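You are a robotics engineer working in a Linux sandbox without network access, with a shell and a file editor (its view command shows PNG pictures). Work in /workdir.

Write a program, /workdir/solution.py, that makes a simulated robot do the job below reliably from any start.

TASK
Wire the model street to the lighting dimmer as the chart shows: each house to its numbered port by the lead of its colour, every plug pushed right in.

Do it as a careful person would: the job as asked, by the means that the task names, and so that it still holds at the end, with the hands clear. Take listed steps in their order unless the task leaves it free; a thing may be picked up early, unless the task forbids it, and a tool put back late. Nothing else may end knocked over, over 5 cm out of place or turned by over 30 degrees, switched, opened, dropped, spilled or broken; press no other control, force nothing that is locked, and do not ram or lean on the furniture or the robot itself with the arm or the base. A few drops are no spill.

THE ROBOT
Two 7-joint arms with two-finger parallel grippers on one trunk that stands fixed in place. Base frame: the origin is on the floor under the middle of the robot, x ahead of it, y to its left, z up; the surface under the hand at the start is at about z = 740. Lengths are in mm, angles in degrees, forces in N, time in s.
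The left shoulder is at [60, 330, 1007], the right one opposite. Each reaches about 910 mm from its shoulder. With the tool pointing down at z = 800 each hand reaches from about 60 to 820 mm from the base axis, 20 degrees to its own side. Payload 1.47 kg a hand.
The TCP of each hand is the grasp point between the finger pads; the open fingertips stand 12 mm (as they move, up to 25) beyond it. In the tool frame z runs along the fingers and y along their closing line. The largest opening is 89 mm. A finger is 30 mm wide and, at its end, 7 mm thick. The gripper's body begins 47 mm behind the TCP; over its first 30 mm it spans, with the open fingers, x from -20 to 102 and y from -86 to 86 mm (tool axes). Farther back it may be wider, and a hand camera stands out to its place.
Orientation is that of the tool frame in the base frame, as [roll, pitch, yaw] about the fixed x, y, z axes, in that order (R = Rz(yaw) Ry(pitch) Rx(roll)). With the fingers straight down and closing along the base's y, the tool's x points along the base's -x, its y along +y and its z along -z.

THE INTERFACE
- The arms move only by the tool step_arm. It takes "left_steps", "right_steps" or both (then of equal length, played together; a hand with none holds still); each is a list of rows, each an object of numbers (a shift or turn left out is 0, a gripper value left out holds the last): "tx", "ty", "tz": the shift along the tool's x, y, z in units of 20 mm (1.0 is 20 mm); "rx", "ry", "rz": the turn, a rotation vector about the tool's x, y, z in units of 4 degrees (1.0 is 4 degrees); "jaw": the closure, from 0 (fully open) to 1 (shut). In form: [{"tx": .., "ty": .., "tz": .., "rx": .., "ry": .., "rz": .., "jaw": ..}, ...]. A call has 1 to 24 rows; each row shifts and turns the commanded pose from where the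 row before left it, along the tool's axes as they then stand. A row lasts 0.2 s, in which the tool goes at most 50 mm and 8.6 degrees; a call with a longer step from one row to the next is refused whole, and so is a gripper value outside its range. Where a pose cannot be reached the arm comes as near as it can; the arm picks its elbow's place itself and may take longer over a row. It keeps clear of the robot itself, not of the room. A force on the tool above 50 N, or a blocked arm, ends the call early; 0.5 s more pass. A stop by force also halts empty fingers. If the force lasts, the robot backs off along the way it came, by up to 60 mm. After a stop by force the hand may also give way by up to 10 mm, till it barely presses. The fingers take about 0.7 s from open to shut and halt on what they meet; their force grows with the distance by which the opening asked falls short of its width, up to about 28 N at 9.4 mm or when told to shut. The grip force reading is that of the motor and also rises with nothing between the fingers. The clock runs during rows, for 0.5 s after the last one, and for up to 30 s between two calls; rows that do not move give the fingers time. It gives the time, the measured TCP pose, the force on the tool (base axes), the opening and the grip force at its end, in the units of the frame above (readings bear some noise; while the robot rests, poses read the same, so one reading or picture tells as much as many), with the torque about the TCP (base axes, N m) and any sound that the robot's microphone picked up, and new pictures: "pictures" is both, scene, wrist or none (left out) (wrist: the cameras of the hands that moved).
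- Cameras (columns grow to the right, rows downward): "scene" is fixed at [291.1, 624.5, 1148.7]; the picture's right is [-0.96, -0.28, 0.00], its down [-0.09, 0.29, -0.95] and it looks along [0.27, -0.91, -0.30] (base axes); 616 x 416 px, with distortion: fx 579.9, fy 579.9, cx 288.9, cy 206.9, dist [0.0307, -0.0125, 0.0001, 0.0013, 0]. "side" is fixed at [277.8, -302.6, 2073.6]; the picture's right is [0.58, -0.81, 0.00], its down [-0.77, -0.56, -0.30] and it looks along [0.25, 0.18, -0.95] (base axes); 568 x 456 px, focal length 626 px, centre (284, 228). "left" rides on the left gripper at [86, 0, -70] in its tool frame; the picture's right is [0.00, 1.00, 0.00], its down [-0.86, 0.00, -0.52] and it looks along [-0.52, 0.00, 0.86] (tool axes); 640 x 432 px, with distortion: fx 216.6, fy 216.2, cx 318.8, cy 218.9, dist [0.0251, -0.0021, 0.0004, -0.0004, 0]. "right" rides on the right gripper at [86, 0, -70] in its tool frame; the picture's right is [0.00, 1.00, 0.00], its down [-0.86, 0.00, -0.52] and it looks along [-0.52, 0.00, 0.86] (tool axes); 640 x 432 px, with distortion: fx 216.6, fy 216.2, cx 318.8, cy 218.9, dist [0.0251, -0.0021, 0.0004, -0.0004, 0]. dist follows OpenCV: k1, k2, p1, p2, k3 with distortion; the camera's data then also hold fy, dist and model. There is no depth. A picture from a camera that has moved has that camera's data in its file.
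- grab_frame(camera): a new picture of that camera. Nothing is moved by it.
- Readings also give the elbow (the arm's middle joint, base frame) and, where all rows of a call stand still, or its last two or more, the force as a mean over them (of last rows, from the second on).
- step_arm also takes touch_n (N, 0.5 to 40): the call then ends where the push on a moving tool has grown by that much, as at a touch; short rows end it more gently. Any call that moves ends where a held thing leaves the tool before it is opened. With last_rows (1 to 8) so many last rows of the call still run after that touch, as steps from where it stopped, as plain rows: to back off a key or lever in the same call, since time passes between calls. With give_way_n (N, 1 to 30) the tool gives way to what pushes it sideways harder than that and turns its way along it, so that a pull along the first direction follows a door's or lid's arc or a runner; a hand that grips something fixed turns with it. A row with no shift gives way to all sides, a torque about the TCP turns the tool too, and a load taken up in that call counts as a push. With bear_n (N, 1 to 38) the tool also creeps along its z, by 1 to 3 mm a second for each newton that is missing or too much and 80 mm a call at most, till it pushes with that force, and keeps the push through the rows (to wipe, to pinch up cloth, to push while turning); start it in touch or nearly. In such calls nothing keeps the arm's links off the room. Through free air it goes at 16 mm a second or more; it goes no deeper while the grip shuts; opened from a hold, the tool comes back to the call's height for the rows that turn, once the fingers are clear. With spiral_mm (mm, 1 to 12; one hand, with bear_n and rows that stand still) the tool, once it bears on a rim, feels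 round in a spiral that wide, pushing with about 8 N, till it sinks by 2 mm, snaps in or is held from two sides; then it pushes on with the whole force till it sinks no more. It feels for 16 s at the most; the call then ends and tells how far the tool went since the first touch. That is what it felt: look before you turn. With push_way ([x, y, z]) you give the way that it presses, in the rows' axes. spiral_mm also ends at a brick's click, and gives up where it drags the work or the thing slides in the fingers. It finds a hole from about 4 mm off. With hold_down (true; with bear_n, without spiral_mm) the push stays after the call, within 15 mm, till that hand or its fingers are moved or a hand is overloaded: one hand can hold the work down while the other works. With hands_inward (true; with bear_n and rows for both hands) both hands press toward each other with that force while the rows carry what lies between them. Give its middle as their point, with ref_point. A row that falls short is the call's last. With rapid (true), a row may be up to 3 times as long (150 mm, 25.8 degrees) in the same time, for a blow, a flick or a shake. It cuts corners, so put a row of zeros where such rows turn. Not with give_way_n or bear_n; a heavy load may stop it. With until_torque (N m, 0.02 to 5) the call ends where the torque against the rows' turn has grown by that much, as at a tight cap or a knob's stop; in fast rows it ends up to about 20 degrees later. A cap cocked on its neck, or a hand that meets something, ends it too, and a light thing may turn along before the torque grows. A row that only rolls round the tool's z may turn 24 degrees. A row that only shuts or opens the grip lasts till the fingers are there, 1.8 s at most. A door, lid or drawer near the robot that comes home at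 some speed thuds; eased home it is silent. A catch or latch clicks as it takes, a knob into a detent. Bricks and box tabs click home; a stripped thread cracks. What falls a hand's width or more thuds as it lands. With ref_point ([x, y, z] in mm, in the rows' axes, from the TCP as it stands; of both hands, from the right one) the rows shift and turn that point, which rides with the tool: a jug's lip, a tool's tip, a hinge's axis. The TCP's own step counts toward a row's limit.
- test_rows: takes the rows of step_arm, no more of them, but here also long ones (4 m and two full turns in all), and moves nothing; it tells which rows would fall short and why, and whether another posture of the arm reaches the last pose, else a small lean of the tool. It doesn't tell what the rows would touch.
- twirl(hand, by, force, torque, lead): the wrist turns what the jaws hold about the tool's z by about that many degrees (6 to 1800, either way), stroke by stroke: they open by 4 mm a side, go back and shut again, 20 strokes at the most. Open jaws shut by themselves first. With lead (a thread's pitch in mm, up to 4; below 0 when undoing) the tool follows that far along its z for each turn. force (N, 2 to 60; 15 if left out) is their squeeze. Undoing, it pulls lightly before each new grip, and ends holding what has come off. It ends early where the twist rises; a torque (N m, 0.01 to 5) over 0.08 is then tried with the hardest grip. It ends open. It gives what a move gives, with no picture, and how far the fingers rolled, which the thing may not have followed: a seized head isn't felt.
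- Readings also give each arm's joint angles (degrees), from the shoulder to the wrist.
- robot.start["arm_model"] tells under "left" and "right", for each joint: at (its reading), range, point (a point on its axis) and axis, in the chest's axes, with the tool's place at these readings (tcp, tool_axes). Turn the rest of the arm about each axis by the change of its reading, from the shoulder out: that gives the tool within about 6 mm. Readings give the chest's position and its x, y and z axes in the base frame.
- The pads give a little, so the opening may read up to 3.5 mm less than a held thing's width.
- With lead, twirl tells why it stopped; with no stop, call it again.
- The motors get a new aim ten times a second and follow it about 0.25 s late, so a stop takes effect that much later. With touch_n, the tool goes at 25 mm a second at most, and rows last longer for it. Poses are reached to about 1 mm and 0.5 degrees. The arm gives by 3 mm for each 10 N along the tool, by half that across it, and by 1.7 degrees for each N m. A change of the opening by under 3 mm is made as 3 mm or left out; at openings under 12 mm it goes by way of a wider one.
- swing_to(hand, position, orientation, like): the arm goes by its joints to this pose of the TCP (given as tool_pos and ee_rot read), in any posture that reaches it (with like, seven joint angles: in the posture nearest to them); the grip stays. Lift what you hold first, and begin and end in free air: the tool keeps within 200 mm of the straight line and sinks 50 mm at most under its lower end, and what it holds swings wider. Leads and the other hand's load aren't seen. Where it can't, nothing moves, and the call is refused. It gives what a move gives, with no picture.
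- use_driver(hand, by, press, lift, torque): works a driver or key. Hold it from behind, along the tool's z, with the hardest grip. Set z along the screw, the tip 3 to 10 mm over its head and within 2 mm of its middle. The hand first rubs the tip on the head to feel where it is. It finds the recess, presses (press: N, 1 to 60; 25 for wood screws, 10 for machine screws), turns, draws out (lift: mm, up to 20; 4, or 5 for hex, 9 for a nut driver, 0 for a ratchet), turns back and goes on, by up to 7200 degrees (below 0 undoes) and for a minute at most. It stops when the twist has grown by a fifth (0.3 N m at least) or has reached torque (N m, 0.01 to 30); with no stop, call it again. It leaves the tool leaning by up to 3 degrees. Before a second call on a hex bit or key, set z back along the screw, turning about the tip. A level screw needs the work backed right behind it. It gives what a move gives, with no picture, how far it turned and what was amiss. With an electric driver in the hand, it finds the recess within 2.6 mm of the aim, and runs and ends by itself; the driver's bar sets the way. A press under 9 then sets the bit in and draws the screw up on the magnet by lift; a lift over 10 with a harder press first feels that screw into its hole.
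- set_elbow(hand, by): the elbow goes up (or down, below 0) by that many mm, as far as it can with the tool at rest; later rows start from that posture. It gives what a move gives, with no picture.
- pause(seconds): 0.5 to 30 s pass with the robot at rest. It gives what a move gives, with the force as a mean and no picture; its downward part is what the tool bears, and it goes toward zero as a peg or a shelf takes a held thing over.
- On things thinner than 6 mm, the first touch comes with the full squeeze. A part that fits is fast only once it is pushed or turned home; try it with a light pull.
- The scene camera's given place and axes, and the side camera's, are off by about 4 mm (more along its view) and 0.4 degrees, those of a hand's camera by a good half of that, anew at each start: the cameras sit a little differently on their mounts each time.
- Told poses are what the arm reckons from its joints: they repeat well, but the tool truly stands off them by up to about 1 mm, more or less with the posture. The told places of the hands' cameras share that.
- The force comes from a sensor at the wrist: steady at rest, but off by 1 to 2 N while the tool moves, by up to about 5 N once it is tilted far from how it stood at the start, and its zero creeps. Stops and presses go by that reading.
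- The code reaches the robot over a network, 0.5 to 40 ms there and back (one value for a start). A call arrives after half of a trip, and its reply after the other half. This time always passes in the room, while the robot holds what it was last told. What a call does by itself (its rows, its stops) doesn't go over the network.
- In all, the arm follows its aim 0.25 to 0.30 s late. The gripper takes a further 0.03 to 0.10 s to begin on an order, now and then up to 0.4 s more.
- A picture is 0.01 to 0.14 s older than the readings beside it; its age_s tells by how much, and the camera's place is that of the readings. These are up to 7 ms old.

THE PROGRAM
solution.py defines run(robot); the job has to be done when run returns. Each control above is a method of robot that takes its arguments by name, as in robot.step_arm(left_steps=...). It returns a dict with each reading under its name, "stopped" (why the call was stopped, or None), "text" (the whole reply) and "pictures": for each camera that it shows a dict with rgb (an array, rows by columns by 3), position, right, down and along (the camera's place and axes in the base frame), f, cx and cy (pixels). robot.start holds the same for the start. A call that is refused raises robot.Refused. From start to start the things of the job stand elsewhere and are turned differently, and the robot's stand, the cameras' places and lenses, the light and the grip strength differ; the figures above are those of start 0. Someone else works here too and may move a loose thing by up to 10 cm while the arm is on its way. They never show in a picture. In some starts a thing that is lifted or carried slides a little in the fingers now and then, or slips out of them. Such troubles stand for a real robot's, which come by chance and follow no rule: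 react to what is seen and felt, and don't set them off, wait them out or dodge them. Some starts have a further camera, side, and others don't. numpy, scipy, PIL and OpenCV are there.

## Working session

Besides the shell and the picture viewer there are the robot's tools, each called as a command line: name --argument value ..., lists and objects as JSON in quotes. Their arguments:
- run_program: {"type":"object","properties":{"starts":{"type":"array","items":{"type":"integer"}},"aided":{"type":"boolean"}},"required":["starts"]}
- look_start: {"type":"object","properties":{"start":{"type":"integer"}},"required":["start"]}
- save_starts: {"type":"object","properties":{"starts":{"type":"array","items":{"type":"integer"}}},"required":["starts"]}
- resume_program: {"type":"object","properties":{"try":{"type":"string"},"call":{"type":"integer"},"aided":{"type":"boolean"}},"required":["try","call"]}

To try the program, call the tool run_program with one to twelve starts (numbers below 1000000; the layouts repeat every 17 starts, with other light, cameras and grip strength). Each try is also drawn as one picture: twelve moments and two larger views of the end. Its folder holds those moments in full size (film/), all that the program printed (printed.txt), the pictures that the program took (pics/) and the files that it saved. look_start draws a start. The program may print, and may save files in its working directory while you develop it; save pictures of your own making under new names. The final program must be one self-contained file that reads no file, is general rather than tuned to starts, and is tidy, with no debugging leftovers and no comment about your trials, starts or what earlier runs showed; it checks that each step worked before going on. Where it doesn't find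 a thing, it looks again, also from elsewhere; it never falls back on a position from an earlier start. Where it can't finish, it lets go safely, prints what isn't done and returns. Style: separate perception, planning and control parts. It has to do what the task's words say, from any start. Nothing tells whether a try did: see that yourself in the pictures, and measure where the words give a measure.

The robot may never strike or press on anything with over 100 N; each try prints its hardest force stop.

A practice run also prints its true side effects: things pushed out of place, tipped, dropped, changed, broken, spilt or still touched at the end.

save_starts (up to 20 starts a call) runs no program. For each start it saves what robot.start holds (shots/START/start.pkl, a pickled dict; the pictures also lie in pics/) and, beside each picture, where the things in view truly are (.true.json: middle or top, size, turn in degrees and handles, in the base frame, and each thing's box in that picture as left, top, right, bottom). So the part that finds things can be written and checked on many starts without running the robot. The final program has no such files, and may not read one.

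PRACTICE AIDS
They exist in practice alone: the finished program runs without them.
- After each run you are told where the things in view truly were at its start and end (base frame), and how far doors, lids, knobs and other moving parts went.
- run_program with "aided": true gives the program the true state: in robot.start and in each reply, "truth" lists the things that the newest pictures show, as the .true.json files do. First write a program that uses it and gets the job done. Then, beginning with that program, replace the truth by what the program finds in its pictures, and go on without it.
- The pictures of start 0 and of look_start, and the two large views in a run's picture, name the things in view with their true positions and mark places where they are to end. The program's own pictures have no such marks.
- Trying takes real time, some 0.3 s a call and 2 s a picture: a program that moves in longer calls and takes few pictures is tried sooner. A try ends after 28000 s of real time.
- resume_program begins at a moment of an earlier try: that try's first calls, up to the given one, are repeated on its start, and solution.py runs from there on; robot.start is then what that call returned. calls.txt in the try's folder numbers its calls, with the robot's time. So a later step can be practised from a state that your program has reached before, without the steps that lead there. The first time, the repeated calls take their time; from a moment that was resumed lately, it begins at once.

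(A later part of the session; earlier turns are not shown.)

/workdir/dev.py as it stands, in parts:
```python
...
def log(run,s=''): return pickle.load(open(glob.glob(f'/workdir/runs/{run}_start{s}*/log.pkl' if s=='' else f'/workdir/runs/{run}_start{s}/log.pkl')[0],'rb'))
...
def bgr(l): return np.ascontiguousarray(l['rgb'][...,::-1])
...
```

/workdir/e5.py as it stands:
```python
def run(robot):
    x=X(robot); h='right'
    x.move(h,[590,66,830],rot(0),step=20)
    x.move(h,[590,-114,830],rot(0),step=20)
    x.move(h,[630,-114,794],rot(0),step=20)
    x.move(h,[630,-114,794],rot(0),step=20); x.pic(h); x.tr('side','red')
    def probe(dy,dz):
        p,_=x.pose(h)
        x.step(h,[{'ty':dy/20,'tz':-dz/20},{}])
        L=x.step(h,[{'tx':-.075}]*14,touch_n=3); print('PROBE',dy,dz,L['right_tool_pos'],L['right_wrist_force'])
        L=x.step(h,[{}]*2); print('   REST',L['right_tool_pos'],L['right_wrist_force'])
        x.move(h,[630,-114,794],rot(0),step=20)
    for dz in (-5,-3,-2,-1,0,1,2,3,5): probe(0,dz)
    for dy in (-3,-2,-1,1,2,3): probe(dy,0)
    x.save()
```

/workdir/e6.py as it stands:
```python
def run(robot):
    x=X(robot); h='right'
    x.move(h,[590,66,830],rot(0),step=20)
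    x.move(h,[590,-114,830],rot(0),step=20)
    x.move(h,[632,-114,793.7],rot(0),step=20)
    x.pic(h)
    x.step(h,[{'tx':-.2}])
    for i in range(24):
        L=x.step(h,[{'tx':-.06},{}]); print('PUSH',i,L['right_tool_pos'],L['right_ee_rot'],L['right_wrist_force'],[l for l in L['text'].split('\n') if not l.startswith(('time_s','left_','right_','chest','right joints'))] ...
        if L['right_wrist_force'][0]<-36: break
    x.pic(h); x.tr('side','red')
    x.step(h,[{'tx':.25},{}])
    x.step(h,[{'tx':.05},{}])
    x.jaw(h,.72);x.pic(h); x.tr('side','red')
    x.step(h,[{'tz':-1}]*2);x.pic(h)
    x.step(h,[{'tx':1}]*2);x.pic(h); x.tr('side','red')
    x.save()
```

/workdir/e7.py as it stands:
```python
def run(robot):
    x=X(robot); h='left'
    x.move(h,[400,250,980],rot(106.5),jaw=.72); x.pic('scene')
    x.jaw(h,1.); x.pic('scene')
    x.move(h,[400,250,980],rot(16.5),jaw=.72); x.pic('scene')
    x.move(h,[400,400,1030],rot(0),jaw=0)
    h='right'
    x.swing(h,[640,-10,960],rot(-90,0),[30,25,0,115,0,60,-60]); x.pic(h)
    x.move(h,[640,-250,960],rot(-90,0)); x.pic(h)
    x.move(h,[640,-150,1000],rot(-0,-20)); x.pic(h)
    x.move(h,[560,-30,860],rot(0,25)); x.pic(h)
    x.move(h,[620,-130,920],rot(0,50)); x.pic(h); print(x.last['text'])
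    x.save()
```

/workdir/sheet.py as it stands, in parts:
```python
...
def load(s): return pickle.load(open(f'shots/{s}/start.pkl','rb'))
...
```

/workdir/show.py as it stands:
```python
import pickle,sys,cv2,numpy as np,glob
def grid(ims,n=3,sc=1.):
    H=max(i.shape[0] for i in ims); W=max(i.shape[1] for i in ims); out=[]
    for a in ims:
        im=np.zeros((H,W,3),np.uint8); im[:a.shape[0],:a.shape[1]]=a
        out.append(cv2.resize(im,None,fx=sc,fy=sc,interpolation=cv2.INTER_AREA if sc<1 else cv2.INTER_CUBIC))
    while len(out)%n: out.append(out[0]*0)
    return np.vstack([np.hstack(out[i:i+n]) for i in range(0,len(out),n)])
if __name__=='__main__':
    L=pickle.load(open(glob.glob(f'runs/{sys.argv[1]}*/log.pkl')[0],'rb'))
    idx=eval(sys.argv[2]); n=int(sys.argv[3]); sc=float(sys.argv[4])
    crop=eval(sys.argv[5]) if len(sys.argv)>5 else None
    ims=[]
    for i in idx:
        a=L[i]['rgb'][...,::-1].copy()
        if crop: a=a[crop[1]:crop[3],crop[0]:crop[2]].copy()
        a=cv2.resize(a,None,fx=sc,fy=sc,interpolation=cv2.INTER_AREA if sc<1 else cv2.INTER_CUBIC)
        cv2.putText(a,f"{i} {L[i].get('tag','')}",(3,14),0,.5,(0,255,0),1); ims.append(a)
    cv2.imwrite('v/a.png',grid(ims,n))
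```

```bash
cd /workdir; cat src/c1_arm.py src/d1_hand.py src/z_debug.py e10.py dev.py
```

```text
# ======================================================================================
# Planning
# ======================================================================================

class Arm:
    """The arm's kinematics, worked for many postures at once."""

    LEVER = 300.0  # mm that weigh as much as one radian

    def __init__(self, start, hand):
        model = start["arm_model"][hand]
        origin, chest = np.array(start["chest position"]), np.array(start["chest axes"])
        self.zero = np.array(model["at"])
        self.limits = np.array(model["range"])
        self.points = np.array(model["point"]) @ chest + origin
        self.axes = unit(np.array(model["axis"]) @ chest)
        self.tcp = np.array(model["tcp"]) @ chest + origin
        self.tool = (np.array(model["tool_axes"]) @ chest).T

    def forward(self, joints):
        """TCP, tool axes, and a point on and the direction of each joint's axis."""
        count = len(joints)
        vectors = np.radians(joints - self.zero)[..., None] * self.axes
        turns = Rotation.from_rotvec(vectors.reshape(-1, 3)).as_matrix().reshape(count, 7, 3, 3)
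        turn, shift = np.tile(np.eye(3), (count, 1, 1)), np.zeros((count, 3))
        points, axes = np.empty((2, count, 7, 3))
        for j in range(7):
            points[:, j] = turn @ self.points[j] + shift
            axes[:, j] = turn @ self.axes[j]
            turn = turn @ turns[:, j]
            shift = points[:, j] - turn @ self.points[j]
        return turn @ self.tcp + shift, turn @ self.tool, points, axes

    def converge(self, joints, poses, rounds):
        """Least-motion steps toward the poses, as the robot takes them. Also gives the misses."""
        wanted = orientation(poses)
        for _ in range(rounds):
            tcp, tool, points, axes = self.forward(joints)
            twist = Rotation.from_matrix(wanted @ tool.transpose(0, 2, 1)).as_rotvec()
            error = np.hstack([(poses[..., :3] - tcp) / self.LEVER, twist])
            jacobian = np.dstack([np.cross(axes, tcp[:, None] - points) / self.LEVER, axes])
            gram = jacobian.transpose(0, 2, 1) @ jacobian + 1e-4 * np.eye(6)
            step = np.degrees(jacobian @ np.linalg.solve(gram, error[..., None]))[..., 0]
            joints = joints + step / np.maximum(1, np.abs(step).max(1, keepdims=True) / 25)
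        return joints, np.linalg.norm(error, axis=1) * self.LEVER

    def postures(self, pose):
        """Elbow-up postures that reach the pose, with the elbow swung to various sides."""
        seeds = np.array([[-side * 0.6, 30, side, 100, -side * 0.3, 60, roll]
                          for side in range(-120, 121, 12) for roll in (-90, 90)], float)
        joints, miss = self.converge(seeds, np.tile(pose, (len(seeds), 1)), 30)
        joints = wrap(joints[miss < 1])
        _, distinct = np.unique(np.round(joints / 8), axis=0, return_index=True)
        return joints[distinct]

    def follow(self, joints, paths):
        """The joints along each path of poses, and the worst miss on it."""
        track, worst = [], np.zeros(len(joints))
        for step in range(paths.shape[1]):
            joints, miss = self.converge(joints, paths[:, step], 3)
            track.append(joints)
            worst = np.maximum(worst, miss)
        return np.stack(track, 1), worst

    def strain(self, joints, right_limit):
        """Cost of postures: near a joint's end, stretched, elbow low or out beyond right_limit."""
        flat = joints.reshape(-1, 7)
        elbow = self.forward(flat)[2][:, 3]
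        margin = np.minimum(flat - self.limits[:, 0], self.limits[:, 1] - flat).min(1)
        cost = (np.maximum(0, 14 - margin) / 8) ** 2 + 100 * (margin < 2)
        cost += (np.maximum(0, right_limit + 110 - elbow[:, 1]) / 25) ** 2
        cost += (np.maximum(0, 1130 - elbow[:, 2]) / 50) ** 2
        cost += (np.maximum(0, 60 - flat[:, 3]) / 15) ** 2 + (np.maximum(0, 25 - flat[:, 5]) / 10) ** 2
        return (cost + (flat[:, 4] / 90) ** 2).reshape(joints.shape[:-1])

    def best_posture(self, pose, right_limit):
        joints = self.postures(pose)
        if not len(joints):
            raise Trouble("a pose is out of reach")
        return joints[np.argmin(self.strain(joints, right_limit))]


# ======================================================================================
# Control
# ======================================================================================

def densify(waypoints, stride, turn=7.5):
    """Poses through the waypoints, at most stride mm and turn degrees apart."""
    poses = [waypoints[0]]
    for a, b in zip(waypoints, waypoints[1:]):
        count = max(1, np.linalg.norm((b - a)[:3]) / stride, np.linalg.norm((b - a)[3:]) / turn)
        poses.extend(np.linspace(a, b, int(np.ceil(count)) + 1)[1:])
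    return np.array(poses)


class Hand:
    """One arm with its gripper and camera."""

    def __init__(self, robot, side):
        self.robot, self.side, self.state = robot, side, robot.start
        self.arm = Arm(robot.start, side)
        self.mount, self.white = CAMERA_MOUNT, np.ones(3)

    def reading(self, name):
        return np.array(self.state[f"{self.side}_{name}"], float)

    @property
    def axes(self):
        return Rotation.from_euler("xyz", self.reading("ee_rot"), degrees=True).as_matrix()

    @property
    def pose(self):
        return pose_from_axes(self.reading("tool_pos"), self.axes)

    @property
    def joints(self):
        return self.reading("joint angles")

    @property
    def opening(self):
        return float(self.reading("opening"))

    def run_rows(self, rows, **options):
        """Play the rows; tells whether they were stopped early."""
        for first in range(0, len(rows), 24):
            self.state = self.robot.step_arm(**{f"{self.side}_steps": rows[first:first + 24]}, **options)
            if self.state["stopped"]:
                return True
        return False

    def move(self, *waypoints, stride=45.0, opening=None, settle=1, **options):
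        """Go straight through the poses; tells whether the move was stopped early."""
        start = self.pose
        start[3] = waypoints[0][3] + wrap(start[3] - waypoints[0][3])
        poses = densify([start, *waypoints], stride)
        axes = orientation(poses[:-1])
        shifts = np.einsum("nij,ni->nj", axes, np.diff(poses[:, :3], axis=0)) / 20
        turns = Rotation.from_matrix(axes.transpose(0, 2, 1) @ orientation(poses[1:])).as_rotvec(degrees=True) / 4
        rows = [dict(zip(("tx", "ty", "tz", "rx", "ry", "rz"), map(float, row))) for row in np.hstack([shifts, turns])]
        if opening is not None:
            rows[0]["jaw"] = 1 - opening / FULL_OPENING
        return self.run_rows(rows + [{}] * settle, **options)

    def set_opening(self, opening):
        self.run_rows([{"jaw": 1 - opening / FULL_OPENING}])

    def swing(self, pose, joints):
        angles = Rotation.from_matrix(orientation(pose)).as_euler("xyz", degrees=True)
        self.state = self.robot.swing_to(hand=self.side, position=pose[:3].tolist(),
                                         orientation=angles.tolist(), like=joints.tolist())

    def picture(self):
        return self.robot.grab_frame(camera=self.side)["pictures"][self.side]

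    def view(self, picture):
        return View(picture, self.reading("tool_pos"), self.axes, self.opening, self.mount, self.white)

    def look(self):
        return self.view(self.picture())


# ---------------------------------------------------------------- development only
import pickle as _pickle, time as _time, traceback as _tb
_LOG = []
class _Spy:
    def __init__(s, robot):
        s._r = robot; s.start = robot.start; s.Refused = robot.Refused; s.last = robot.start
    def __getattr__(s, name):
        f = getattr(s._r, name)
        def call(**k):
            g = f(**k)
            if name == 'grab_frame':
                c = k['camera']; d = dict(g['pictures'][c]); L = s.last
                d.update(cam=c, tag='', truth=g.get('truth'), t=L['time_s'], tcp=np.array(L['right_tool_pos']),
                         tool=Rotation.from_euler('xyz', L['right_ee_rot'], degrees=True).as_matrix(), opening=L['right_opening'])
                _LOG.append(d); print(f'   # pic {len(_LOG)-1}')
            elif 'time_s' in g:
                s.last = g
                p = pose_from_axes(g['right_tool_pos'], Rotation.from_euler('xyz', g['right_ee_rot'], degrees=True).as_matrix())
                ex = [l[:70] for l in g['text'].split('\n') if not l.startswith(('time_s', 'left', 'right', 'chest', 'stopped', 'truth')) and l.strip()]
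                if 'out of reach' in g['text']: ex.append('OUT OF REACH')
                print('   .', name[:5], g['time_s'], p.round(1).tolist(), 'F', g['right_wrist_force'], 'op', g['right_opening'],
                      'q', np.round(g['right_joint angles']).astype(int).tolist(), {a: b for a, b in k.items() if a.endswith(('_n', '_mm'))} or '', (g['stopped'] or '')[30:75], ex or '')
            return g
        return call
_run = run
def run(robot):
    t = _time.process_time()
    try:
        _run(_Spy(robot))
    except Exception:
        _tb.print_exc(); print(_tb.format_exc())
    finally:
        _pickle.dump(_LOG, open('log.pkl', 'wb'))
        _pickle.dump({k: v for k, v in robot.start.items() if k != 'pictures'}, open('start.pkl', 'wb'))
        print('cpu', round(_time.process_time() - t, 1))

def travel(hand, pose, limit=-490):
    start = hand.pose; start[3] = pose[3] + wrap(start[3] - pose[3])
    path = densify([start, pose], 45)
    track, miss = hand.arm.follow(hand.joints[None], path[None])
    if miss[0] < 10 and hand.arm.strain(track, limit).max() < 8:
        hand.move(pose)
    else:
        print('swing', miss, hand.arm.strain(track, limit).max())
        q = hand.arm.postures(pose); c = hand.arm.strain(q, limit) + (np.abs(q - hand.joints)[:, :6].max(1) / 90) ** 2
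        hand.swing(pose, q[np.argmin(c)]); hand.move(pose)

def run(robot):
    left, hand = Hand(robot, 'left'), Hand(robot, 'right')
    left.move(make_pose([380, 380, 1050], 15), settle=0); hand.state = left.state
    travel(hand, make_pose([520, -170, 950], 0, 10)); pic = hand.picture()
    hand.mount = calibrate_mount([hand.view(pic)]); V = [hand.view(pic)]
    travel(hand, make_pose([440, -170, 900], 0, 25)); V.append(hand.look())
    rows = find_socket_rows(V)
    face = rows[0][0].centre[0]; a, b = rows[0][1].centre[1] - 30, rows[1][1].centre[1] - 25
    for y in (b, (a + b) / 2, a):
        travel(hand, make_pose([face - 75, y, 835], 0, 28)); V.append(hand.look())
    for r in rows: print('ROW', [s.centre.round(1).tolist() for s in refine_row(r, V)])
    travel(hand, make_pose([face - 128, (a + b) / 2, 950])); hand.look()
    travel(hand, make_pose([face + 10, (a + b) / 2, 1050], 0, 42)); hand.look()
import pickle,glob,cv2,numpy as np,time,sys
from show import grid
np.set_printoptions(precision=1,suppress=True,linewidth=200)
def src(*names):
    fs=sorted(glob.glob('/workdir/src/[a-y]*.py'))
    return ''.join(open(f).read() for f in fs)
exec(src())
def log(run,s=''): return pickle.load(open(glob.glob(f'/workdir/runs/{run}_start{s}*/log.pkl' if s=='' else f'/workdir/runs/{run}_start{s}/log.pkl')[0],'rb'))
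def start(s): return pickle.load(open(f'/workdir/shots/{s%17}/start.pkl','rb'))
def mkview(l,mount=CAMERA_MOUNT,white=(1,1,1)): return View(l,l['tcp'],l['tool'],l['opening'],mount,white)
def bgr(l): return np.ascontiguousarray(l['rgb'][...,::-1])
def things(l):
    T=l['truth']; return T['things'] if isinstance(T,dict) else T
```

View /workdir/start0/pics/000_side.png

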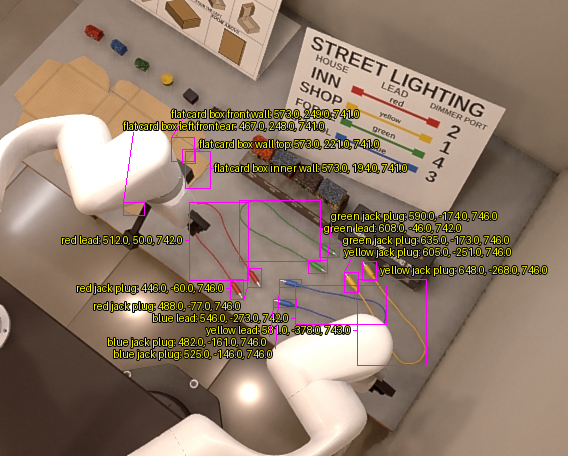

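```bash
cd /workdir; ls runs runs/009* runs/010_start13 | head -80; cat geo.py | head -60; cat e8.py | head -120; cat shots/13/pics/*right.true.json | head -c 2500
```

```text
runs:
002_start0
003_start0
004_start0
005_start0
006_start0
007_start0
008_start0
009_start0
010_start1
010_start10
010_start11
010_start13
010_start15
010_start16
010_start3
010_start4
010_start5
010_start7

runs/009_start0:
calls.txt
film
film.png
log.pkl
pics
printed.txt
solution.py

runs/010_start13:
calls.txt
film
film.png
log.pkl
pics
printed.txt
solution.py
start.pkl
import numpy as np, cv2, pickle, glob
class Cam:
    def __init__(s,d):
        s.p=np.array(d['position'],float); s.R=np.array([d['right'],d['down'],d['along']],float).T
        s.K=np.array([[d['f'],0,d['cx']],[0,d.get('fy',d['f']),d['cy']],[0,0,1.]]); s.d=np.array(d.get('dist',np.zeros(5)),float); s.rgb=d['rgb']
    def proj(s,P):
        P=np.asarray(P,float); c=(P.reshape(-1,3)-s.p)@s.R
        x=c[:,0]/c[:,2]; y=c[:,1]/c[:,2]; r2=x*x+y*y; k1,k2,p1,p2,k3=s.d
        g=1+k1*r2+k2*r2*r2
        u=x*g+2*p1*x*y+p2*(r2+2*x*x); v=y*g+p1*(r2+2*y*y)+2*p2*x*y
        return np.stack([u*s.K[0,0]+s.K[0,2],v*s.K[1,1]+s.K[1,2]],-1).reshape(P.shape[:-1]+(2,))
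    def ray(s,uv):
        n=cv2.undistortPoints(np.asarray(uv,float).reshape(-1,1,2),s.K,s.d).reshape(-1,2)
        r=np.c_[n,np.ones(len(n))]@s.R.T; return r/np.linalg.norm(r,axis=1,keepdims=True)
    def ortho(s,o,a,b,na,nb,res):
        i,j=np.meshgrid(np.arange(na),np.arange(nb))
        P=np.array(o,float)+i[...,None]*res*np.array(a,float)+j[...,None]*res*np.array(b,float)
        uv=s.proj(P).astype(np.float32)
        return cv2.remap(s.rgb,uv[...,0],uv[...,1],cv2.INTER_CUBIC)
def tri(obs):
    A=np.zeros((3,3));b=np.zeros(3)
    for c,uv in obs:
        r=c.ray(uv)[0]; M=np.eye(3)-np.outer(r,r); A+=M; b+=M@c.p
    P=np.linalg.solve(A,b); return P,[np.round(c.proj(P)-uv,1) for c,uv in obs]
def log(n): return pickle.load(open(glob.glob(f'runs/{n}*/log.pkl')[0],'rb'))
def mv(x,p,hd0,hd1,roll0,roll1,step=25,**k):
    h='right'; p0,R0=x.pose(h); p=np.array(p,float)
    n=max(1,math.ceil(np.linalg.norm(p-p0)/step),math.ceil(abs(hd1-hd0)/8),math.ceil(abs(roll1-roll0)/3))
    rows=[]; R=R0
    for i in range(1,n+1):
        R1=rot(hd0+(hd1-hd0)*i/n,0,roll0+(roll1-roll0)*i/n)
        t=R.T@(p-p0)/n/20; w=np.degrees(Rot.from_matrix(R.T@R1).as_rotvec())/4
        if np.linalg.norm(w)>2.14: w*=2.14/np.linalg.norm(w); R1=R@Rot.from_rotvec(np.radians(w*4)).as_matrix()
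        rows.append({k:float(v) for k,v in zip(('tx','ty','tz','rx','ry','rz'),np.r_[t,w])}); R=R1
    L=x.step(h,rows+[{}],**k); extra(L); print(L['right_joint angles'])
def job(x,c,hd,roll,sy,like,col,r1):
    h='right'; R=rot(hd,0,roll); d=(6-13*abs(math.sin(math.radians(roll))))/math.cos(math.radians(roll))-(1 if roll==0 else 0)
    g=np.array(c)-R@[-7,0,25-d]; z=R[:,2]
    x.swing(h,g-130*z,R,like); x.move(h,g-50*z,R,jaw=.76); x.move(h,g-10*z,R); x.pic(h)
    x.move(h,g+2*z,R,step=2,touch_n=3); print('target',g,d)
    x.move(h,g,R,jaw=1.); x.pic(h); x.tr('side',col)
    x.move(h,g-70*z,R,step=20); x.pic(h)
    R1=rot(0,0,r1); s=np.array([668-25,sy,774])-R1@[-7,0,25-d]
    mv(x,s+[-60,0,40],hd,0,roll,r1); x.pic(h); x.tr('side',col); x.pic('scene')
    x.move(h,s+[-6,0,0],R1,step=20); x.pic(h)
    L=x.step(h,[{}]*3,bear_n=32,spiral_mm=3,push_way=[-1,0,0]); extra(L); print({k:v for k,v in L.items() if not k.startswith(('left','right','text','truth','chest'))})
    x.pic(h); x.tr('side',col)
    x.jaw(h,.72)
    x.step(h,[{'tx':.2,'tz':-.5}]+[{'tx':.2,'tz':-1.5}]*4); x.tr('side',col);x.pic('scene')
def run(robot):
    x=X(robot)
    x.move('left',[400,400,1030],rot())
    job(x,[635,-173,746],-88,20,-54,[30,25,0,115,0,60,-60],'green',0)
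    job(x,[605,-251,746],-291,-5,6,[10,25,0,115,0,60,120],'yellow',15)
    x.save()
{"time_s": 0.0, "things": [{"name": "red lead", "centre": [467.0, 107.0, 742.0], "corners": [[437.0, 183.0, 742.0], [457.0, 1.0, 746.0], [502.0, 6.0, 746.0], [481.0, 190.0, 742.0]], "top_z": 746.0, "box": [507, 150, 647, 199]}, {"name": "red jack plug", "centre": [505.0, -17.0, 746.0], "size": [12.0, 12.0, 50.0], "yaw": -173.0, "tilt": 90, "foot_top_z": [740.0, 753.0], "box": [474, 195, 508, 204]}, {"name": "red jack plug", "centre": [459.0, -22.0, 746.0], "size": [12.0, 12.0, 50.0], "yaw": -173.0, "tilt": 90, "foot_top_z": [740.0, 753.0], "box": [482, 168, 518, 178]}, {"name": "yellow lead", "centre": [622.0, -296.0, 742.0], "corners": [[583.0, -367.0, 742.0], [635.0, -379.0, 742.0], [658.0, -195.0, 746.0], [614.0, -190.0, 746.0]], "top_z": 746.0, "box": [277, 233, 377, 267]}, {"name": "yellow jack plug", "centre": [617.0, -167.0, 746.0], "size": [12.0, 12.0, 50.0], "yaw": -7.0, "tilt": 90, "foot_top_z": [740.0, 753.0], "box": [376, 247, 402, 255]}, {"name": "yellow jack plug", "centre": [661.0, -173.0, 746.0], "size": [12.0, 12.0, 50.0], "yaw": -7.0, "tilt": 90, "foot_top_z": [739.0, 753.0], "box": [370, 264, 394, 271]}, {"name": "green lead", "centre": [597.0, 56.0, 742.0], "corners": [[566.0, 138.0, 742.0], [582.0, -43.0, 746.0], [626.0, -52.0, 746.0], [613.0, 134.0, 742.0]], "top_z": 746.0, "box": [448, 223, 563, 256]}, {"name": "green jack plug", "centre": [622.0, -74.0, 746.0], "size": [12.0, 12.0, 50.0], "yaw": 169.0, "tilt": 90, "foot_top_z": [740.0, 752.0], "box": [423, 249, 448, 257]}, {"name": "green jack plug", "centre": [578.0, -66.0, 746.0], "size": [12.0, 12.0, 50.0], "yaw": 169.0, "tilt": 90, "foot_top_z": [739.0, 753.0], "box": [434, 231, 461, 239]}, {"name": "blue lead",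 "centre": [397.0, -361.0, 728.0], "corners": [[358.0, -431.0, 696.0], [375.0, -444.0, 723.0], [461.0, -282.0, 746.0], [420.0, -257.0, 746.0]], "top_z": 746.0, "box": [222, 95, 350, 174]}, {"name": "blue jack plug", "centre": [432.0, -238.0, 746.0], "size": [12.0, 12.0, 50.0], "yaw": -32.0, "tilt": 90, "foot_top_z": [738.0, 754.0], "box": [348, 146, 376, 166]}, {"name": "blue jack plug", "centre": [473.0, -263.0, 746.0], "size": [12.0, 12.0, 50.0], "yaw": -32.0, "tilt": 90, "foot_top_z": [737.0, 755.0], "box": [331, 172, 357, 190]}, {"name": "flat card box left front ear", "centre": [467.0, 248.0, 741.0], "handles": [[477.0, 225.0, 741.0]], "moves": "turns", "axis": [-1.0, 0.0, 0.0], "pivot": [466.0, 277.0, 741.0], "now": -0.0, "shut_open": [90.0, 0.0], "box": [640, 177, 
```

```bash
cd /workdir; cat > lay.py <<'E'
import json,glob,numpy as np,cv2,pickle
def truth(s):
    T={}
    for f in glob.glob(f'/workdir/shots/{s}/pics/*.true.json'):
        for t in json.load(open(f))['things']:
            T[(t['name'],tuple(t['centre']))]=t
    return list(T.values())
if __name__=='__main__':
    print(sorted({t['name'] for s in range(17) for t in truth(s)}))
    for t in truth(0):
        if 'plug' not in t['name'] and 'lead' not in t['name'] and 'card' not in t['name']: print({k:v for k,v in t.items() if k!='box'})
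    for s in range(17):
        print(s,[(t['name'][0],int(t['centre'][0]),int(t['centre'][1]),int((t['yaw']+90+180)%360-180)) for t in sorted(truth(s),key=lambda t:t['name']) if 'plug' in t['name']])
E
python3 lay.py; ls v | tail -30
```

```text
['blue jack plug', 'blue lead', 'flat card box front wall', 'flat card box inner wall', 'flat card box left front ear', 'flat card box wall top', 'green jack plug', 'green lead', 'red jack plug', 'red lead', 'yellow jack plug', 'yellow lead']
0 [('b', 482, -161, 110), ('b', 525, -146, 110), ('g', 635, -173, -88), ('g', 590, -174, -88), ('r', 488, -77, -111), ('r', 446, -60, -111), ('y', 605, -251, 69), ('y', 648, -268, 69)]
1 [('b', 424, -246, 103), ('b', 468, -235, 103), ('g', 553, -89, -119), ('g', 514, -67, -119), ('r', 443, -64, -85), ('r', 398, -68, -85), ('y', 564, -192, 125), ('y', 600, -167, 124)]
2 [('b', 435, -296, 81), ('b', 480, -303, 81), ('g', 647, -22, -113), ('g', 605, -4, -113), ('r', 498, -65, -105), ('r', 454, -53, -105), ('y', 560, -290, 123), ('y', 597, -266, 123)]
3 [('b', 433, -262, 102), ('b', 478, -253, 102), ('g', 593, -142, -89), ('g', 548, -149, -88), ('r', 494, -110, -102), ('r', 457, -89, -110), ('y', 602, -307, 103), ('y', 646, -297, 103)]
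4 [('b', 440, -341, 98), ('b', 485, -334, 98), ('g', 510, -158, -88), ('g', 465, -159, -88), ('r', 500, -61, -83), ('r', 455, -66, -83), ('y', 544, -318, 117), ('y', 584, -297, 117)]
5 [('b', 479, -184, 100), ('b', 525, -175, 101), ('g', 628, -139, -109), ('g', 585, -125, -109), ('r', 500, -87, -79), ('r', 455, -95, -79), ('y', 482, -271, 96), ('y', 527, -267, 96)]
6 [('b', 383, -213, 95), ('b', 428, -209, 95), ('g', 602, -87, -113), ('g', 560, -69, -113), ('r', 440, -82, -63), ('r', 399, -103, -63), ('y', 526, -293, 106), ('y', 569, -280, 106)]
7 [('b', 582, -211, 88), ('b', 628, -212, 88), ('g', 602, -31, -51), ('g', 566, -58, -53), ('r', 514, -47, -112), ('r', 471, -27, -110), ('y', 549, -294, 64), ('y', 589, -313, 64)]
8 [('b', 440, -212, 84), ('b', 485, -217, 84), ('g', 606, -33, -76), ('g', 562, -44, -76), ('r', 497, -108, -97), ('r', 452, -103, -97), ('y', 554, -303, 75), ('y', 597, -315, 75)]
9 [('b', 464, -215, 97), ('b', 509, -210, 95), ('g', 627, -165, -77), ('g', 579, -168, -72), ('r', 499, -112, -124), ('r', 459, -86, -121), ('y', 554, -272, 86), ('y', 599, -277, 80)]
10 [('b', 470, -233, 96), ('b', 515, -225, 88), ('g', 536, -83, -107), ('g', 493, -70, -107), ('r', 409, -84, -111), ('r', 366, -68, -111), ('y', 509, -157, 76), ('y', 555, -166, 84)]
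11 [('b', 338, -170, 85), ('b', 383, -174, 85), ('g', 465, -129, -100), ('g', 420, -122, -100), ('r', 366, -65, -88), ('r', 321, -66, -88), ('y', 494, -221, 79), ('y', 538, -229, 79)]
12 [('b', 467, -175, 111), ('b', 509, -159, 111), ('g', 609, -169, -92), ('g', 563, -168, -92), ('r', 518, -87, -92), ('r', 472, -85, -92), ('y', 578, -268, 89), ('y', 624, -269, 88)]
13 [('b', 432, -238, 58), ('b', 473, -263, 58), ('g', 622, -74, -101), ('g', 578, -66, -101), ('r', 505, -17, -83), ('r', 459, -22, -83), ('y', 617, -167, 83), ('y', 661, -173, 83)]
14 [('b', 486, -165, 121), ('b', 525, -142, 121), ('g', 640, -51, -92), ('g', 595, -49, -93), ('r', 490, -21, -91), ('r', 444, -20, -91), ('y', 597, -285, 64), ('y', 638, -304, 64)]
15 [('b', 439, -375, 92), ('b', 485, -373, 92), ('g', 638, -195, -94), ('g', 592, -192, -94), ('r', 482, -219, -116), ('r', 441, -200, -116), ('y', 529, -366, 101), ('y', 573, -357, 101)]
16 [('b', 446, -335, 103), ('b', 490, -325, 103), ('g', 610, -53, -120), ('g', 571, -30, -120), ('r', 523, 1, -99), ('r', 478, 8, -99), ('y', 572, -228, 52), ('y', 607, -255, 52)]
a.png
b.png
sheet0.png
sheet1.png
sheet2.png
sheet3.png
sheet4.png
sheet5.png
sheetb0.png
sheetb1.png
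```

```bash
cd /workdir; cat > t.py <<'E'
from dev import *
ims=[]
for s in (1,3,10,13):
    L=log('010',s); print(len(L))
    ims.append(cv2.resize(bgr(L[5])[::-1,::-1],None,fx=1.2,fy=1.2))
cv2.imwrite('v/a.png',np.vstack([np.hstack(ims[:2]),np.hstack(ims[2:])]))
E
python3 t.py
```

```text
7
7
7
7
```

View /workdir/v/a.png

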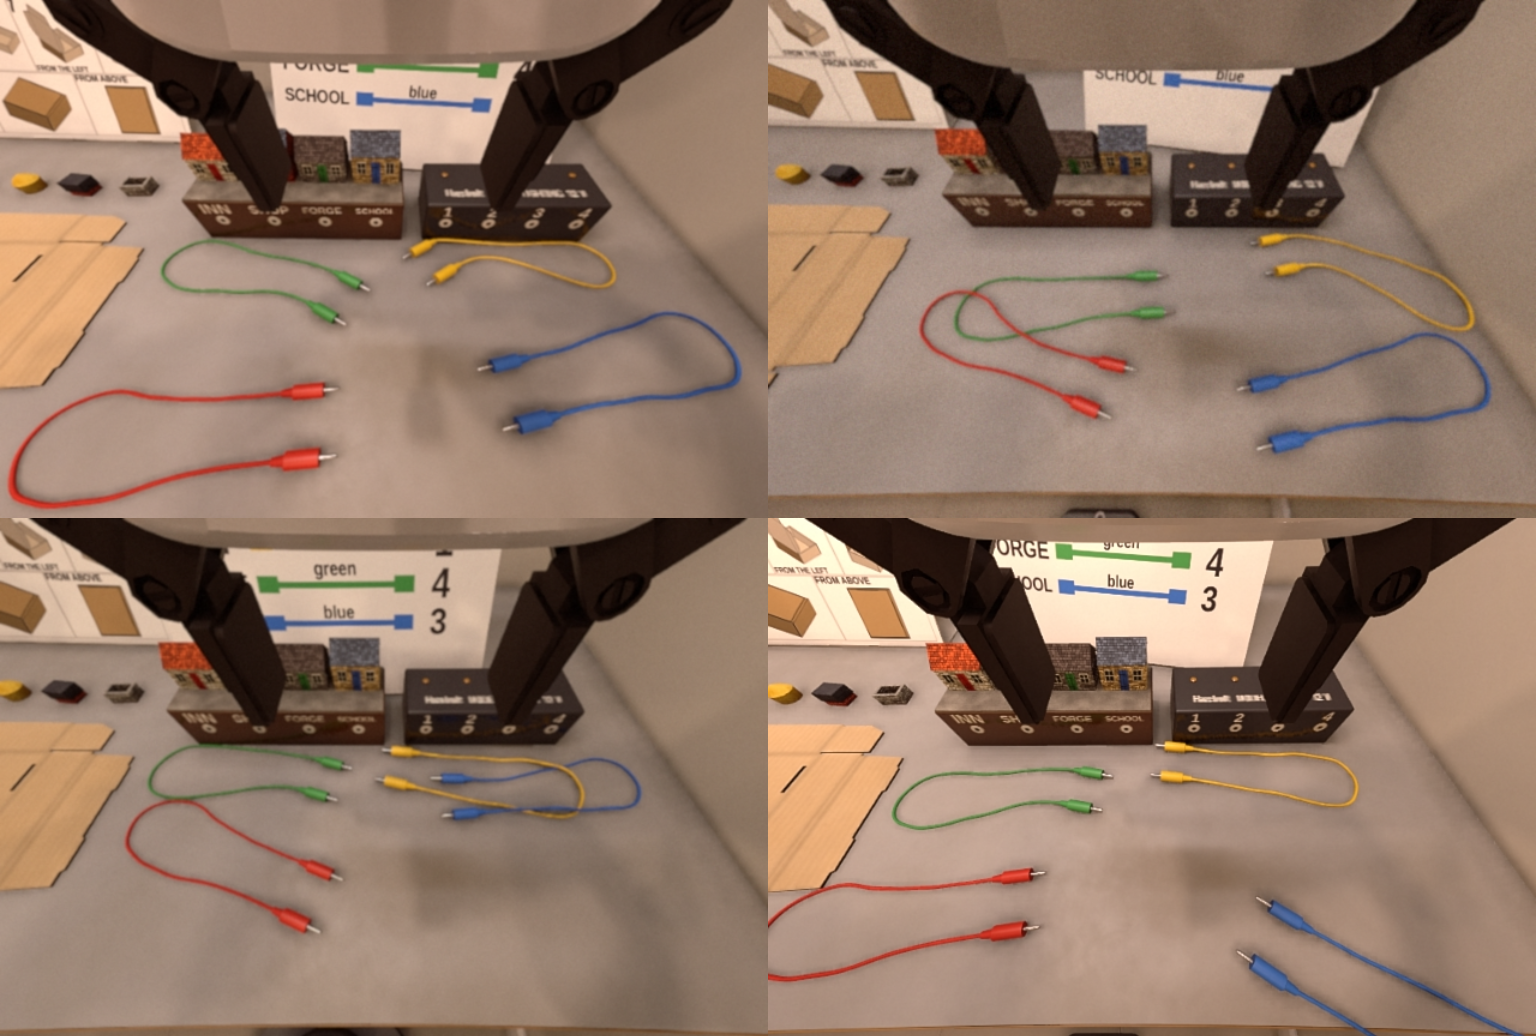

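```bash
cd /workdir; cut -c1-210 runs/009_start0/printed.txt | head -60; echo; cut -c1-170 runs/007_start0/printed.txt | tail -32
```

```text
left 2.4 [399.6, 399.9, 1029.1] [-179.9, 0.0, 179.9] F [-0.4, -0.1, -0.2] op 88.7 0.1 stop None
swing 7.3 [582.7, -167.7, 890.3] [160.2, 0.0, 92.0] [-1.2, 10.0, 19.6, 125.5, -18.9, 27.2, -58.9] None
right 8.6 [609.4, -167.0, 813.8] [159.9, -0.1, 91.9] F [-0.5, -0.8, 0.4] op 21.7 0.1 stop None
right 9.4 [623.2, -166.3, 778.3] [159.9, -0.1, 91.9] F [-0.4, -0.3, 0.4] op 21.7 0.0 stop None
right 11.4 [627.5, -166.2, 769.2] [159.9, -0.1, 91.9] F [-0.9, -0.9, 0.9] op 21.7 0.1 stop stopped in row 7 (right hand): the force on the tool changed by as much as was asked; the commanded pose now lies on th
target [ 626.77557861 -166.28293631  767.93857738] 1.6534535893948423
right 12.1 [626.7, -166.3, 768.9] [159.7, 0.4, 92.4] F [0.2, -0.4, 1.7] op 12.1 28.1 stop None
   T green jack plug [636.0, -173.0, 746.0] -178.0 91 [739.0, 753.0]
   T green jack plug [590.0, -174.0, 746.0] -178.0 90 [739.0, 753.0]
right 13.4 [602.5, -167.6, 832.1] [160.4, 0.0, 91.9] F [-0.3, -0.8, 0.1] op 12.1 27.5 stop None
right 16.4 [576.3, -53.4, 837.4] [-179.9, -0.1, 179.8] F [0.0, -0.1, -0.1] op 12.1 27.9 stop None
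   | right joints allow a turn about the tool's z of: [360.0, -50.0]
[-5.0, 37.4, 40.7, 96.6, -28.3, 56.8, -134.0]
   T green jack plug [583.0, -54.0, 813.0] -90.0 90 [805.0, 822.0]
   T green jack plug [589.0, -173.0, 746.0] -178.0 90 [740.0, 753.0]
right 17.7 [630.5, -52.7, 798.5] [180.0, 0.0, -179.7] F [0.0, 0.2, 0.0] op 12.1 28.3 stop None
right 21.7 [652.5, -53.4, 799.4] [-179.4, -4.8, 179.8] F [-5.3, -2.5, 2.0] op 12.1 28.2 stop stopped in row 3 (right hand): it sank and bears again, or is held from two sides; the commanded pose is now the meas
   | right joints allow a turn about the tool's z of: [340.0, -40.0]
   | the right tool went since the first touch: [11.4, 0.3, 1.2]
   | heard: snap
   | stopped in row 3 (right hand): it sank and bears again, or is held from two sides; the commanded pose is now the measured one
{'stopped': 'stopped in row 3 (right hand): it sank and bears again, or is held from two sides; the commanded pose is now the measured one', 'time_s': 21.7, 'the right tool went since the first touch': [11.4, 0
   T green jack plug [657.0, -54.0, 774.0] -90.0 90 [766.0, 782.0]
   T green jack plug [589.0, -168.0, 746.0] -179.0 90 [740.0, 753.0]
right 23.0 [652.4, -53.9, 799.5] [-179.4, -4.7, 179.8] F [-1.2, -1.3, 0.0] op 24.5 0.1 stop None
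right 24.7 [644.4, -52.6, 930.4] [-179.4, -4.7, 179.8] F [0.3, -0.1, 0.2] op 24.8 0.1 stop None
   T green jack plug [657.0, -54.0, 774.0] -90.0 90 [766.0, 782.0]
   T green jack plug [589.0, -167.0, 746.0] -179.0 90 [740.0, 753.0]
swing 30.6 [590.4, -252.2, 895.6] [-175.1, -0.2, -110.8] [-0.9, 14.2, 10.8, 112.7, -7.0, 49.4, 124.6] None
right 31.8 [597.4, -255.0, 816.4] [-174.9, 0.3, -111.0] F [-0.2, 0.0, 0.4] op 21.7 0.1 stop None
right 32.8 [598.9, -257.4, 774.9] [-174.9, -0.3, -111.0] F [-0.4, 0.4, 0.0] op 21.7 0.1 stop None
right 34.7 [601.0, -256.8, 766.3] [-175.2, 0.1, -111.0] F [0.0, -0.3, 0.4] op 21.7 0.1 stop stopped in row 6 (right hand): the force on the tool changed by as much as was asked; the commanded pose now lies on t
target [ 600.85477534 -256.90681229  766.03789211] 4.885566399423072
right 35.4 [600.9, -256.8, 766.2] [-175.2, 0.1, -111.0] F [0.2, -0.2, 0.2] op 12.4 28.0 stop None
   T yellow jack plug [605.0, -251.0, 746.0] -21.0 90 [739.0, 753.0]
   T yellow jack plug [648.0, -268.0, 746.0] -21.0 90 [740.0, 752.0]
right 36.8 [594.4, -254.5, 835.8] [-174.7, -0.1, -111.1] F [0.0, -0.2, -0.2] op 12.4 28.1 stop None
right 45.4 [577.1, 0.4, 833.5] [164.7, -0.2, 179.6] F [0.1, 0.0, 0.5] op 12.4 28.1 stop None
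   | right joints allow a turn about the tool's z of: [340.0, -60.0]
[-20.8, 54.0, 63.8, 97.3, -43.5, 51.9, -125.6]
   T yellow jack plug [585.0, 5.0, 814.0] -91.0 90 [807.0, 821.0]
   T yellow jack plug [643.0, -255.0, 746.0] -90.0 90 [739.0, 753.0]
right 46.7 [629.8, 0.4, 793.8] [165.2, 0.2, -179.9] F [-0.1, 0.5, 0.9] op 12.4 28.4 stop None
right 51.3 [651.7, 1.6, 793.8] [166.2, -4.3, -179.3] F [-2.1, -0.6, 0.9] op 12.1 28.3 stop stopped in row 3 (right hand): it sank and bears again, or is held from two sides; the commanded pose is now the measur
   | right joints allow a turn about the tool's z of: [340.0, -40.0]
   | the right tool went since the first touch: [7.9, 0.3, 0.5]
   | heard: snap
   | stopped in row 3 (right hand): it sank and bears again, or is held from two sides; the commanded pose is now the measured one
{'stopped': 'stopped in row 3 (right hand): it sank and bears again, or is held from two sides; the commanded pose is now the measured one', 'time_s': 51.3, 'the right tool went since the first touch': [7.9, 0.
   T yellow jack plug [657.0, 6.0, 774.0] -90.0 89 [767.0, 781.0]
   T yellow jack plug [643.0, -255.0, 746.0] -100.0 90 [739.0, 753.0]
right 52.2 [651.3, 2.0, 794.3] [166.2, -4.3, -179.2] F [-1.6, 1.3, 1.5] op 24.8 0.1 stop None
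right 53.8 [641.8, -29.6, 920.8] [166.2, -4.3, -179.2] F [0.4, 1.8, 0.4] op 24.8 0.0 stop None
   T yellow jack plug [657.0, 6.0, 774.0] -90.0 89 [767.0, 781.0]
   T yellow jack plug [643.0, -255.0, 746.0] -100.0 90 [739.0, 753.0]

PUSH 13 [646.2, -113.8, 794.3] [-179.8, -0.7, -180.0] [-15.0, -2.0, 5.9] []
right 40.4 [647.1, -113.8, 794.0] [-179.8, -0.8, 180.0] F [-17.0, -1.9, 6.5] op 12.4 28.2 stop None
PUSH 14 [647.1, -113.8, 794.0] [-179.8, -0.8, 180.0] [-17.0, -1.9, 6.5] []
right 41.4 [647.6, -113.9, 794.3] [-179.8, -0.9, 180.0] F [-19.6, -2.7, 7.6] op 12.4 28.1 stop None
PUSH 15 [647.6, -113.9, 794.3] [-179.8, -0.9, 180.0] [-19.6, -2.7, 7.6] []
right 42.3 [649.7, -113.9, 794.1] [-179.9, -0.8, 180.0] F [-16.1, -1.9, 6.0] op 12.4 27.8 stop None
PUSH 16 [649.7, -113.9, 794.1] [-179.9, -0.8, 180.0] [-16.1, -1.9, 6.0] []
right 43.2 [650.8, -113.8, 794.0] [-179.9, -0.8, 180.0] F [-16.0, -1.8, 6.3] op 12.4 27.7 stop None
PUSH 17 [650.8, -113.8, 794.0] [-179.9, -0.8, 180.0] [-16.0, -1.8, 6.3] ['heard: snap']
right 44.1 [651.6, -113.7, 794.2] [-179.8, -0.8, -179.9] F [-18.9, -2.6, 7.4] op 12.4 27.9 stop None
PUSH 18 [651.6, -113.7, 794.2] [-179.8, -0.8, -179.9] [-18.9, -2.6, 7.4] []
right 45.0 [651.6, -113.6, 794.2] [-179.8, -0.9, 180.0] F [-21.4, -3.1, 8.2] op 12.4 27.7 stop None
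PUSH 19 [651.6, -113.6, 794.2] [-179.8, -0.9, 180.0] [-21.4, -3.1, 8.2] []
right 45.9 [651.7, -113.6, 794.1] [-179.7, -1.1, -179.9] F [-23.5, -4.0, 9.0] op 12.4 28.3 stop None
PUSH 20 [651.7, -113.6, 794.1] [-179.7, -1.1, -179.9] [-23.5, -4.0, 9.0] []
right 46.8 [651.9, -113.6, 794.0] [-179.6, -1.3, -179.8] F [-25.9, -3.9, 9.7] op 12.4 27.2 stop None
PUSH 21 [651.9, -113.6, 794.0] [-179.6, -1.3, -179.8] [-25.9, -3.9, 9.7] []
right 47.7 [652.1, -113.6, 793.9] [-179.6, -1.5, -179.8] F [-27.6, -4.7, 10.6] op 12.4 28.3 stop None
PUSH 22 [652.1, -113.6, 793.9] [-179.6, -1.5, -179.8] [-27.6, -4.7, 10.6] []
right 48.6 [652.3, -113.6, 793.6] [-179.6, -1.7, -179.9] F [-30.1, -5.6, 11.8] op 12.4 27.9 stop None
PUSH 23 [652.3, -113.6, 793.6] [-179.6, -1.7, -179.9] [-30.1, -5.6, 11.8] []
   T red jack plug [657.0, -114.0, 774.0] -90.0 90 [767.0, 781.0]
   T red jack plug [445.0, -57.0, 746.0] 173.0 90 [739.0, 753.0]
right 49.6 [652.2, -113.7, 793.5] [-179.8, -1.4, -179.9] F [-20.3, -3.0, 7.9] op 12.4 27.3 stop None
right 50.5 [652.1, -113.7, 793.4] [-179.8, -1.2, -179.8] F [-18.0, -2.0, 6.9] op 12.4 28.0 stop None
right 51.8 [652.2, -113.8, 793.4] [-179.9, -1.3, -179.8] F [0.0, 0.1, 0.1] op 24.8 0.0 stop None
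   T red jack plug [657.0, -114.0, 774.0] -90.0 90 [767.0, 781.0]
   T red jack plug [445.0, -57.0, 746.0] 173.0 90 [739.0, 753.0]
right 52.8 [653.8, -113.9, 827.9] [-180.0, -1.3, -179.9] F [-1.0, -0.4, -2.8] op 24.8 0.0 stop None
right 53.7 [618.8, -115.1, 833.9] [-179.9, 0.0, -179.8] F [0.1, 0.5, -0.3] op 24.8 0.1 stop None
   T red jack plug [657.0, -114.0, 774.0] -90.0 90 [767.0, 781.0]
   T red jack plug [445.0, -57.0, 746.0] 173.0 90 [739.0, 753.0]
```

```bash
cd /workdir; cut -c1-330 runs/007_start0/printed.txt | grep -n -i "commanded" | head -3; grep -h -o "the commanded pose[^|]*" runs/00*/printed.txt | sort | uniq -c; cat xlib.py | head -60; grep -n "PUSH" e6.py e5.py e7.py | head; cut -c1-150 runs/007_start0/printed.txt | grep PUSH | head -14
```

```text
      6 the commanded pose is now the measured one
      1 the commanded pose is now the measured one', 'time_s': 21.7, 'the right tool went since the first touch': [11.4, 0.3, 1.2], 'heard': 'snap', 'stopped in row 3 (right hand)': 'it sank and bears again, or is held from two sides; the commanded pose is now the measured one', 'pictures': {}}
      1 the commanded pose is now the measured one', 'time_s': 51.3, 'the right tool went since the first touch': [7.9, 0.3, 0.5], 'heard': 'snap', 'stopped in row 3 (right hand)': 'it sank and bears again, or is held from two sides; the commanded pose is now the measured one', 'pictures': {}}
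     19 the commanded pose now lies on the row's line, as far along as the tool got
import numpy as np, pickle, math
from scipy.spatial.transform import Rotation as Rot

def rot(yaw=0., pitch=0., roll=0.):
    """tool down; -x of tool along heading yaw; pitch>0 leans the fingers forward"""
    base=np.diag([-1.,1,-1])
    return Rot.from_euler('z',yaw,degrees=True).as_matrix()@Rot.from_euler('y',-pitch,degrees=True).as_matrix()@Rot.from_euler('x',roll,degrees=True).as_matrix()@base
class X:
    def __init__(s,robot):
        s.r=robot; s.last=robot.start; s.log=[]
    def pose(s,h):
        return np.array(s.last[h+'_tool_pos'],float), Rot.from_euler('xyz',s.last[h+'_ee_rot'],degrees=True).as_matrix()
    def rows(s,h,p1,R1,step=40,turn=8,jaw=None):
        p0,R0=s.pose(h)
        if R1 is None: R1=R0
        p1=np.array(p1,float)
        rv=Rot.from_matrix(R0.T@R1).as_rotvec()
        n=max(1,math.ceil(np.linalg.norm(p1-p0)/step),math.ceil(np.degrees(np.linalg.norm(rv))/turn))
        out=[]
        for i in range(n):
            R=R0@Rot.from_rotvec(rv*i/n).as_matrix()
            t=R.T@(p1-p0)/n/20; w=np.degrees(rv)/n/4
            d=dict(tx=t[0],ty=t[1],tz=t[2],rx=w[0],ry=w[1],rz=w[2])
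            d={k:float(v) for k,v in d.items()}
            if jaw is not None: d['jaw']=jaw
            out.append(d)
        return out
    def step(s,h,rows,**k):
        for i in range(0,len(rows),24):
            s.last=s.r.step_arm(**{h+'_steps':rows[i:i+24]},**k)
            if s.last['stopped']: break
        L=s.last
        print(h,L['time_s'],L[h+'_tool_pos'],L[h+'_ee_rot'],'F',L[h+'_wrist_force'],'op',L[h+'_opening'],L[h+'_grasp_force'],'stop',L['stopped'])
        return L
    def move(s,h,p,R=None,step=40,turn=8,jaw=None,**k):
        return s.step(h,s.rows(h,p,R,step,turn,jaw),**k)
    def jaw(s,h,j,n=1):
        return s.step(h,[{'jaw':j}]*n)
    def pic(s,c,tag=''):
        g=s.r.grab_frame(camera=c)
        d=dict(g['pictures'][c]); d['tag']=tag; d['cam']=c; d['truth']=g.get('truth')
        for h in('left','right'): d[h+'_pose']=s.pose(h)
        s.log.append(d); return g
    def save(s): pickle.dump(s.log,open('log.pkl','wb'))
def _swing(s,h,p,R,like=None):
    k=dict(like=[float(v) for v in like]) if like is not None else {}
    s.last=s.r.swing_to(hand=h,position=[float(v) for v in p],orientation=[float(v) for v in Rot.from_matrix(R).as_euler('xyz',degrees=True)],**k)
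    L=s.last; print('swing',L['time_s'],L[h+'_tool_pos'],L[h+'_ee_rot'],L[h+'_joint angles'],L['stopped'])
X.swing=_swing
def _tr(s,c='side',col=''):
    g=s.pic(c)
    for t in g['truth']['things'] if isinstance(g['truth'],dict) else g['truth']:
        if 'plug' in t['name'] and t['name'].startswith(col): print('   T',t['name'],t['centre'],t['yaw'],t['tilt'],t['foot_top_z'])
X.tr=_tr
def extra(L):
    for l in L['text'].split('\n'):
        if not l.startswith(('time_s','left_','right_','chest')): print('   |',l)
e6.py:9:        L=x.step(h,[{'tx':-.06},{}]); print('PUSH',i,L['right_tool_pos'],L['right_ee_rot'],L['right_wrist_force'],[l for l in L['text'].split('\n') if not l.startswith(('time_s','left_','right_','chest','right joints'))])
PUSH 0 [637.0, -114.0, 794.0] [-180.0, 0.0, 179.9] [0.0, 0.0, 0.0] []
PUSH 1 [638.3, -114.9, 794.1] [179.9, 0.0, 179.9] [0.1, 0.1, -0.2] []
PUSH 2 [639.0, -114.0, 793.9] [179.9, 0.0, -180.0] [-0.3, 1.2, -0.2] []
PUSH 3 [639.9, -114.0, 794.0] [179.9, -0.1, -180.0] [-2.0, 1.9, 0.0] []
PUSH 4 [640.8, -114.1, 794.1] [179.9, -0.2, 180.0] [-3.7, 1.1, 1.2] []
PUSH 5 [641.3, -114.1, 794.1] [-180.0, -0.2, 180.0] [-4.9, 0.9, 1.9] []
PUSH 6 [641.8, -113.9, 793.8] [-180.0, -0.3, 179.9] [-6.4, 0.1, 2.7] []
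PUSH 7 [643.7, -113.8, 793.9] [-180.0, -0.2, 180.0] [-4.8, 0.6, 2.0] []
PUSH 8 [644.6, -113.8, 793.9] [-180.0, -0.2, 180.0] [-6.2, 0.2, 2.3] []
PUSH 9 [644.9, -113.8, 793.9] [-180.0, -0.3, 179.9] [-7.9, -0.6, 2.9] []
PUSH 10 [645.5, -113.8, 794.0] [180.0, -0.4, -180.0] [-10.2, -0.4, 4.0] []
PUSH 11 [646.0, -113.8, 794.0] [-179.9, -0.6, -180.0] [-12.2, -1.1, 4.8] []
PUSH 12 [646.0, -113.8, 794.1] [-179.9, -0.6, -180.0] [-12.8, -1.2, 4.9] []
PUSH 13 [646.2, -113.8, 794.3] [-179.8, -0.7, -180.0] [-15.0, -2.0, 5.9] []
```

```bash
cd /workdir; cat > t.py <<'E'
from dev import *
L=log('009')
print([(i,l['cam']) for i,l in enumerate(L)])
ims=[cv2.resize(bgr(L[i])[60:330,100:460],None,fx=2,fy=2,interpolation=cv2.INTER_CUBIC) for i,l in enumerate(L) if l['cam']=='scene']
cv2.imwrite('v/a.png',np.hstack([ims[0],ims[2]]))
E
python3 t.py
```

```text
[(0, 'right'), (1, 'right'), (2, 'side'), (3, 'right'), (4, 'right'), (5, 'side'), (6, 'scene'), (7, 'right'), (8, 'right'), (9, 'side'), (10, 'side'), (11, 'scene'), (12, 'right'), (13, 'right'), (14, 'side'), (15, 'right'), (16, 'right'), (17, 'side'), (18, 'scene'), (19, 'right'), (20, 'right'), (21, 'side'), (22, 'side'), (23, 'scene')]
```

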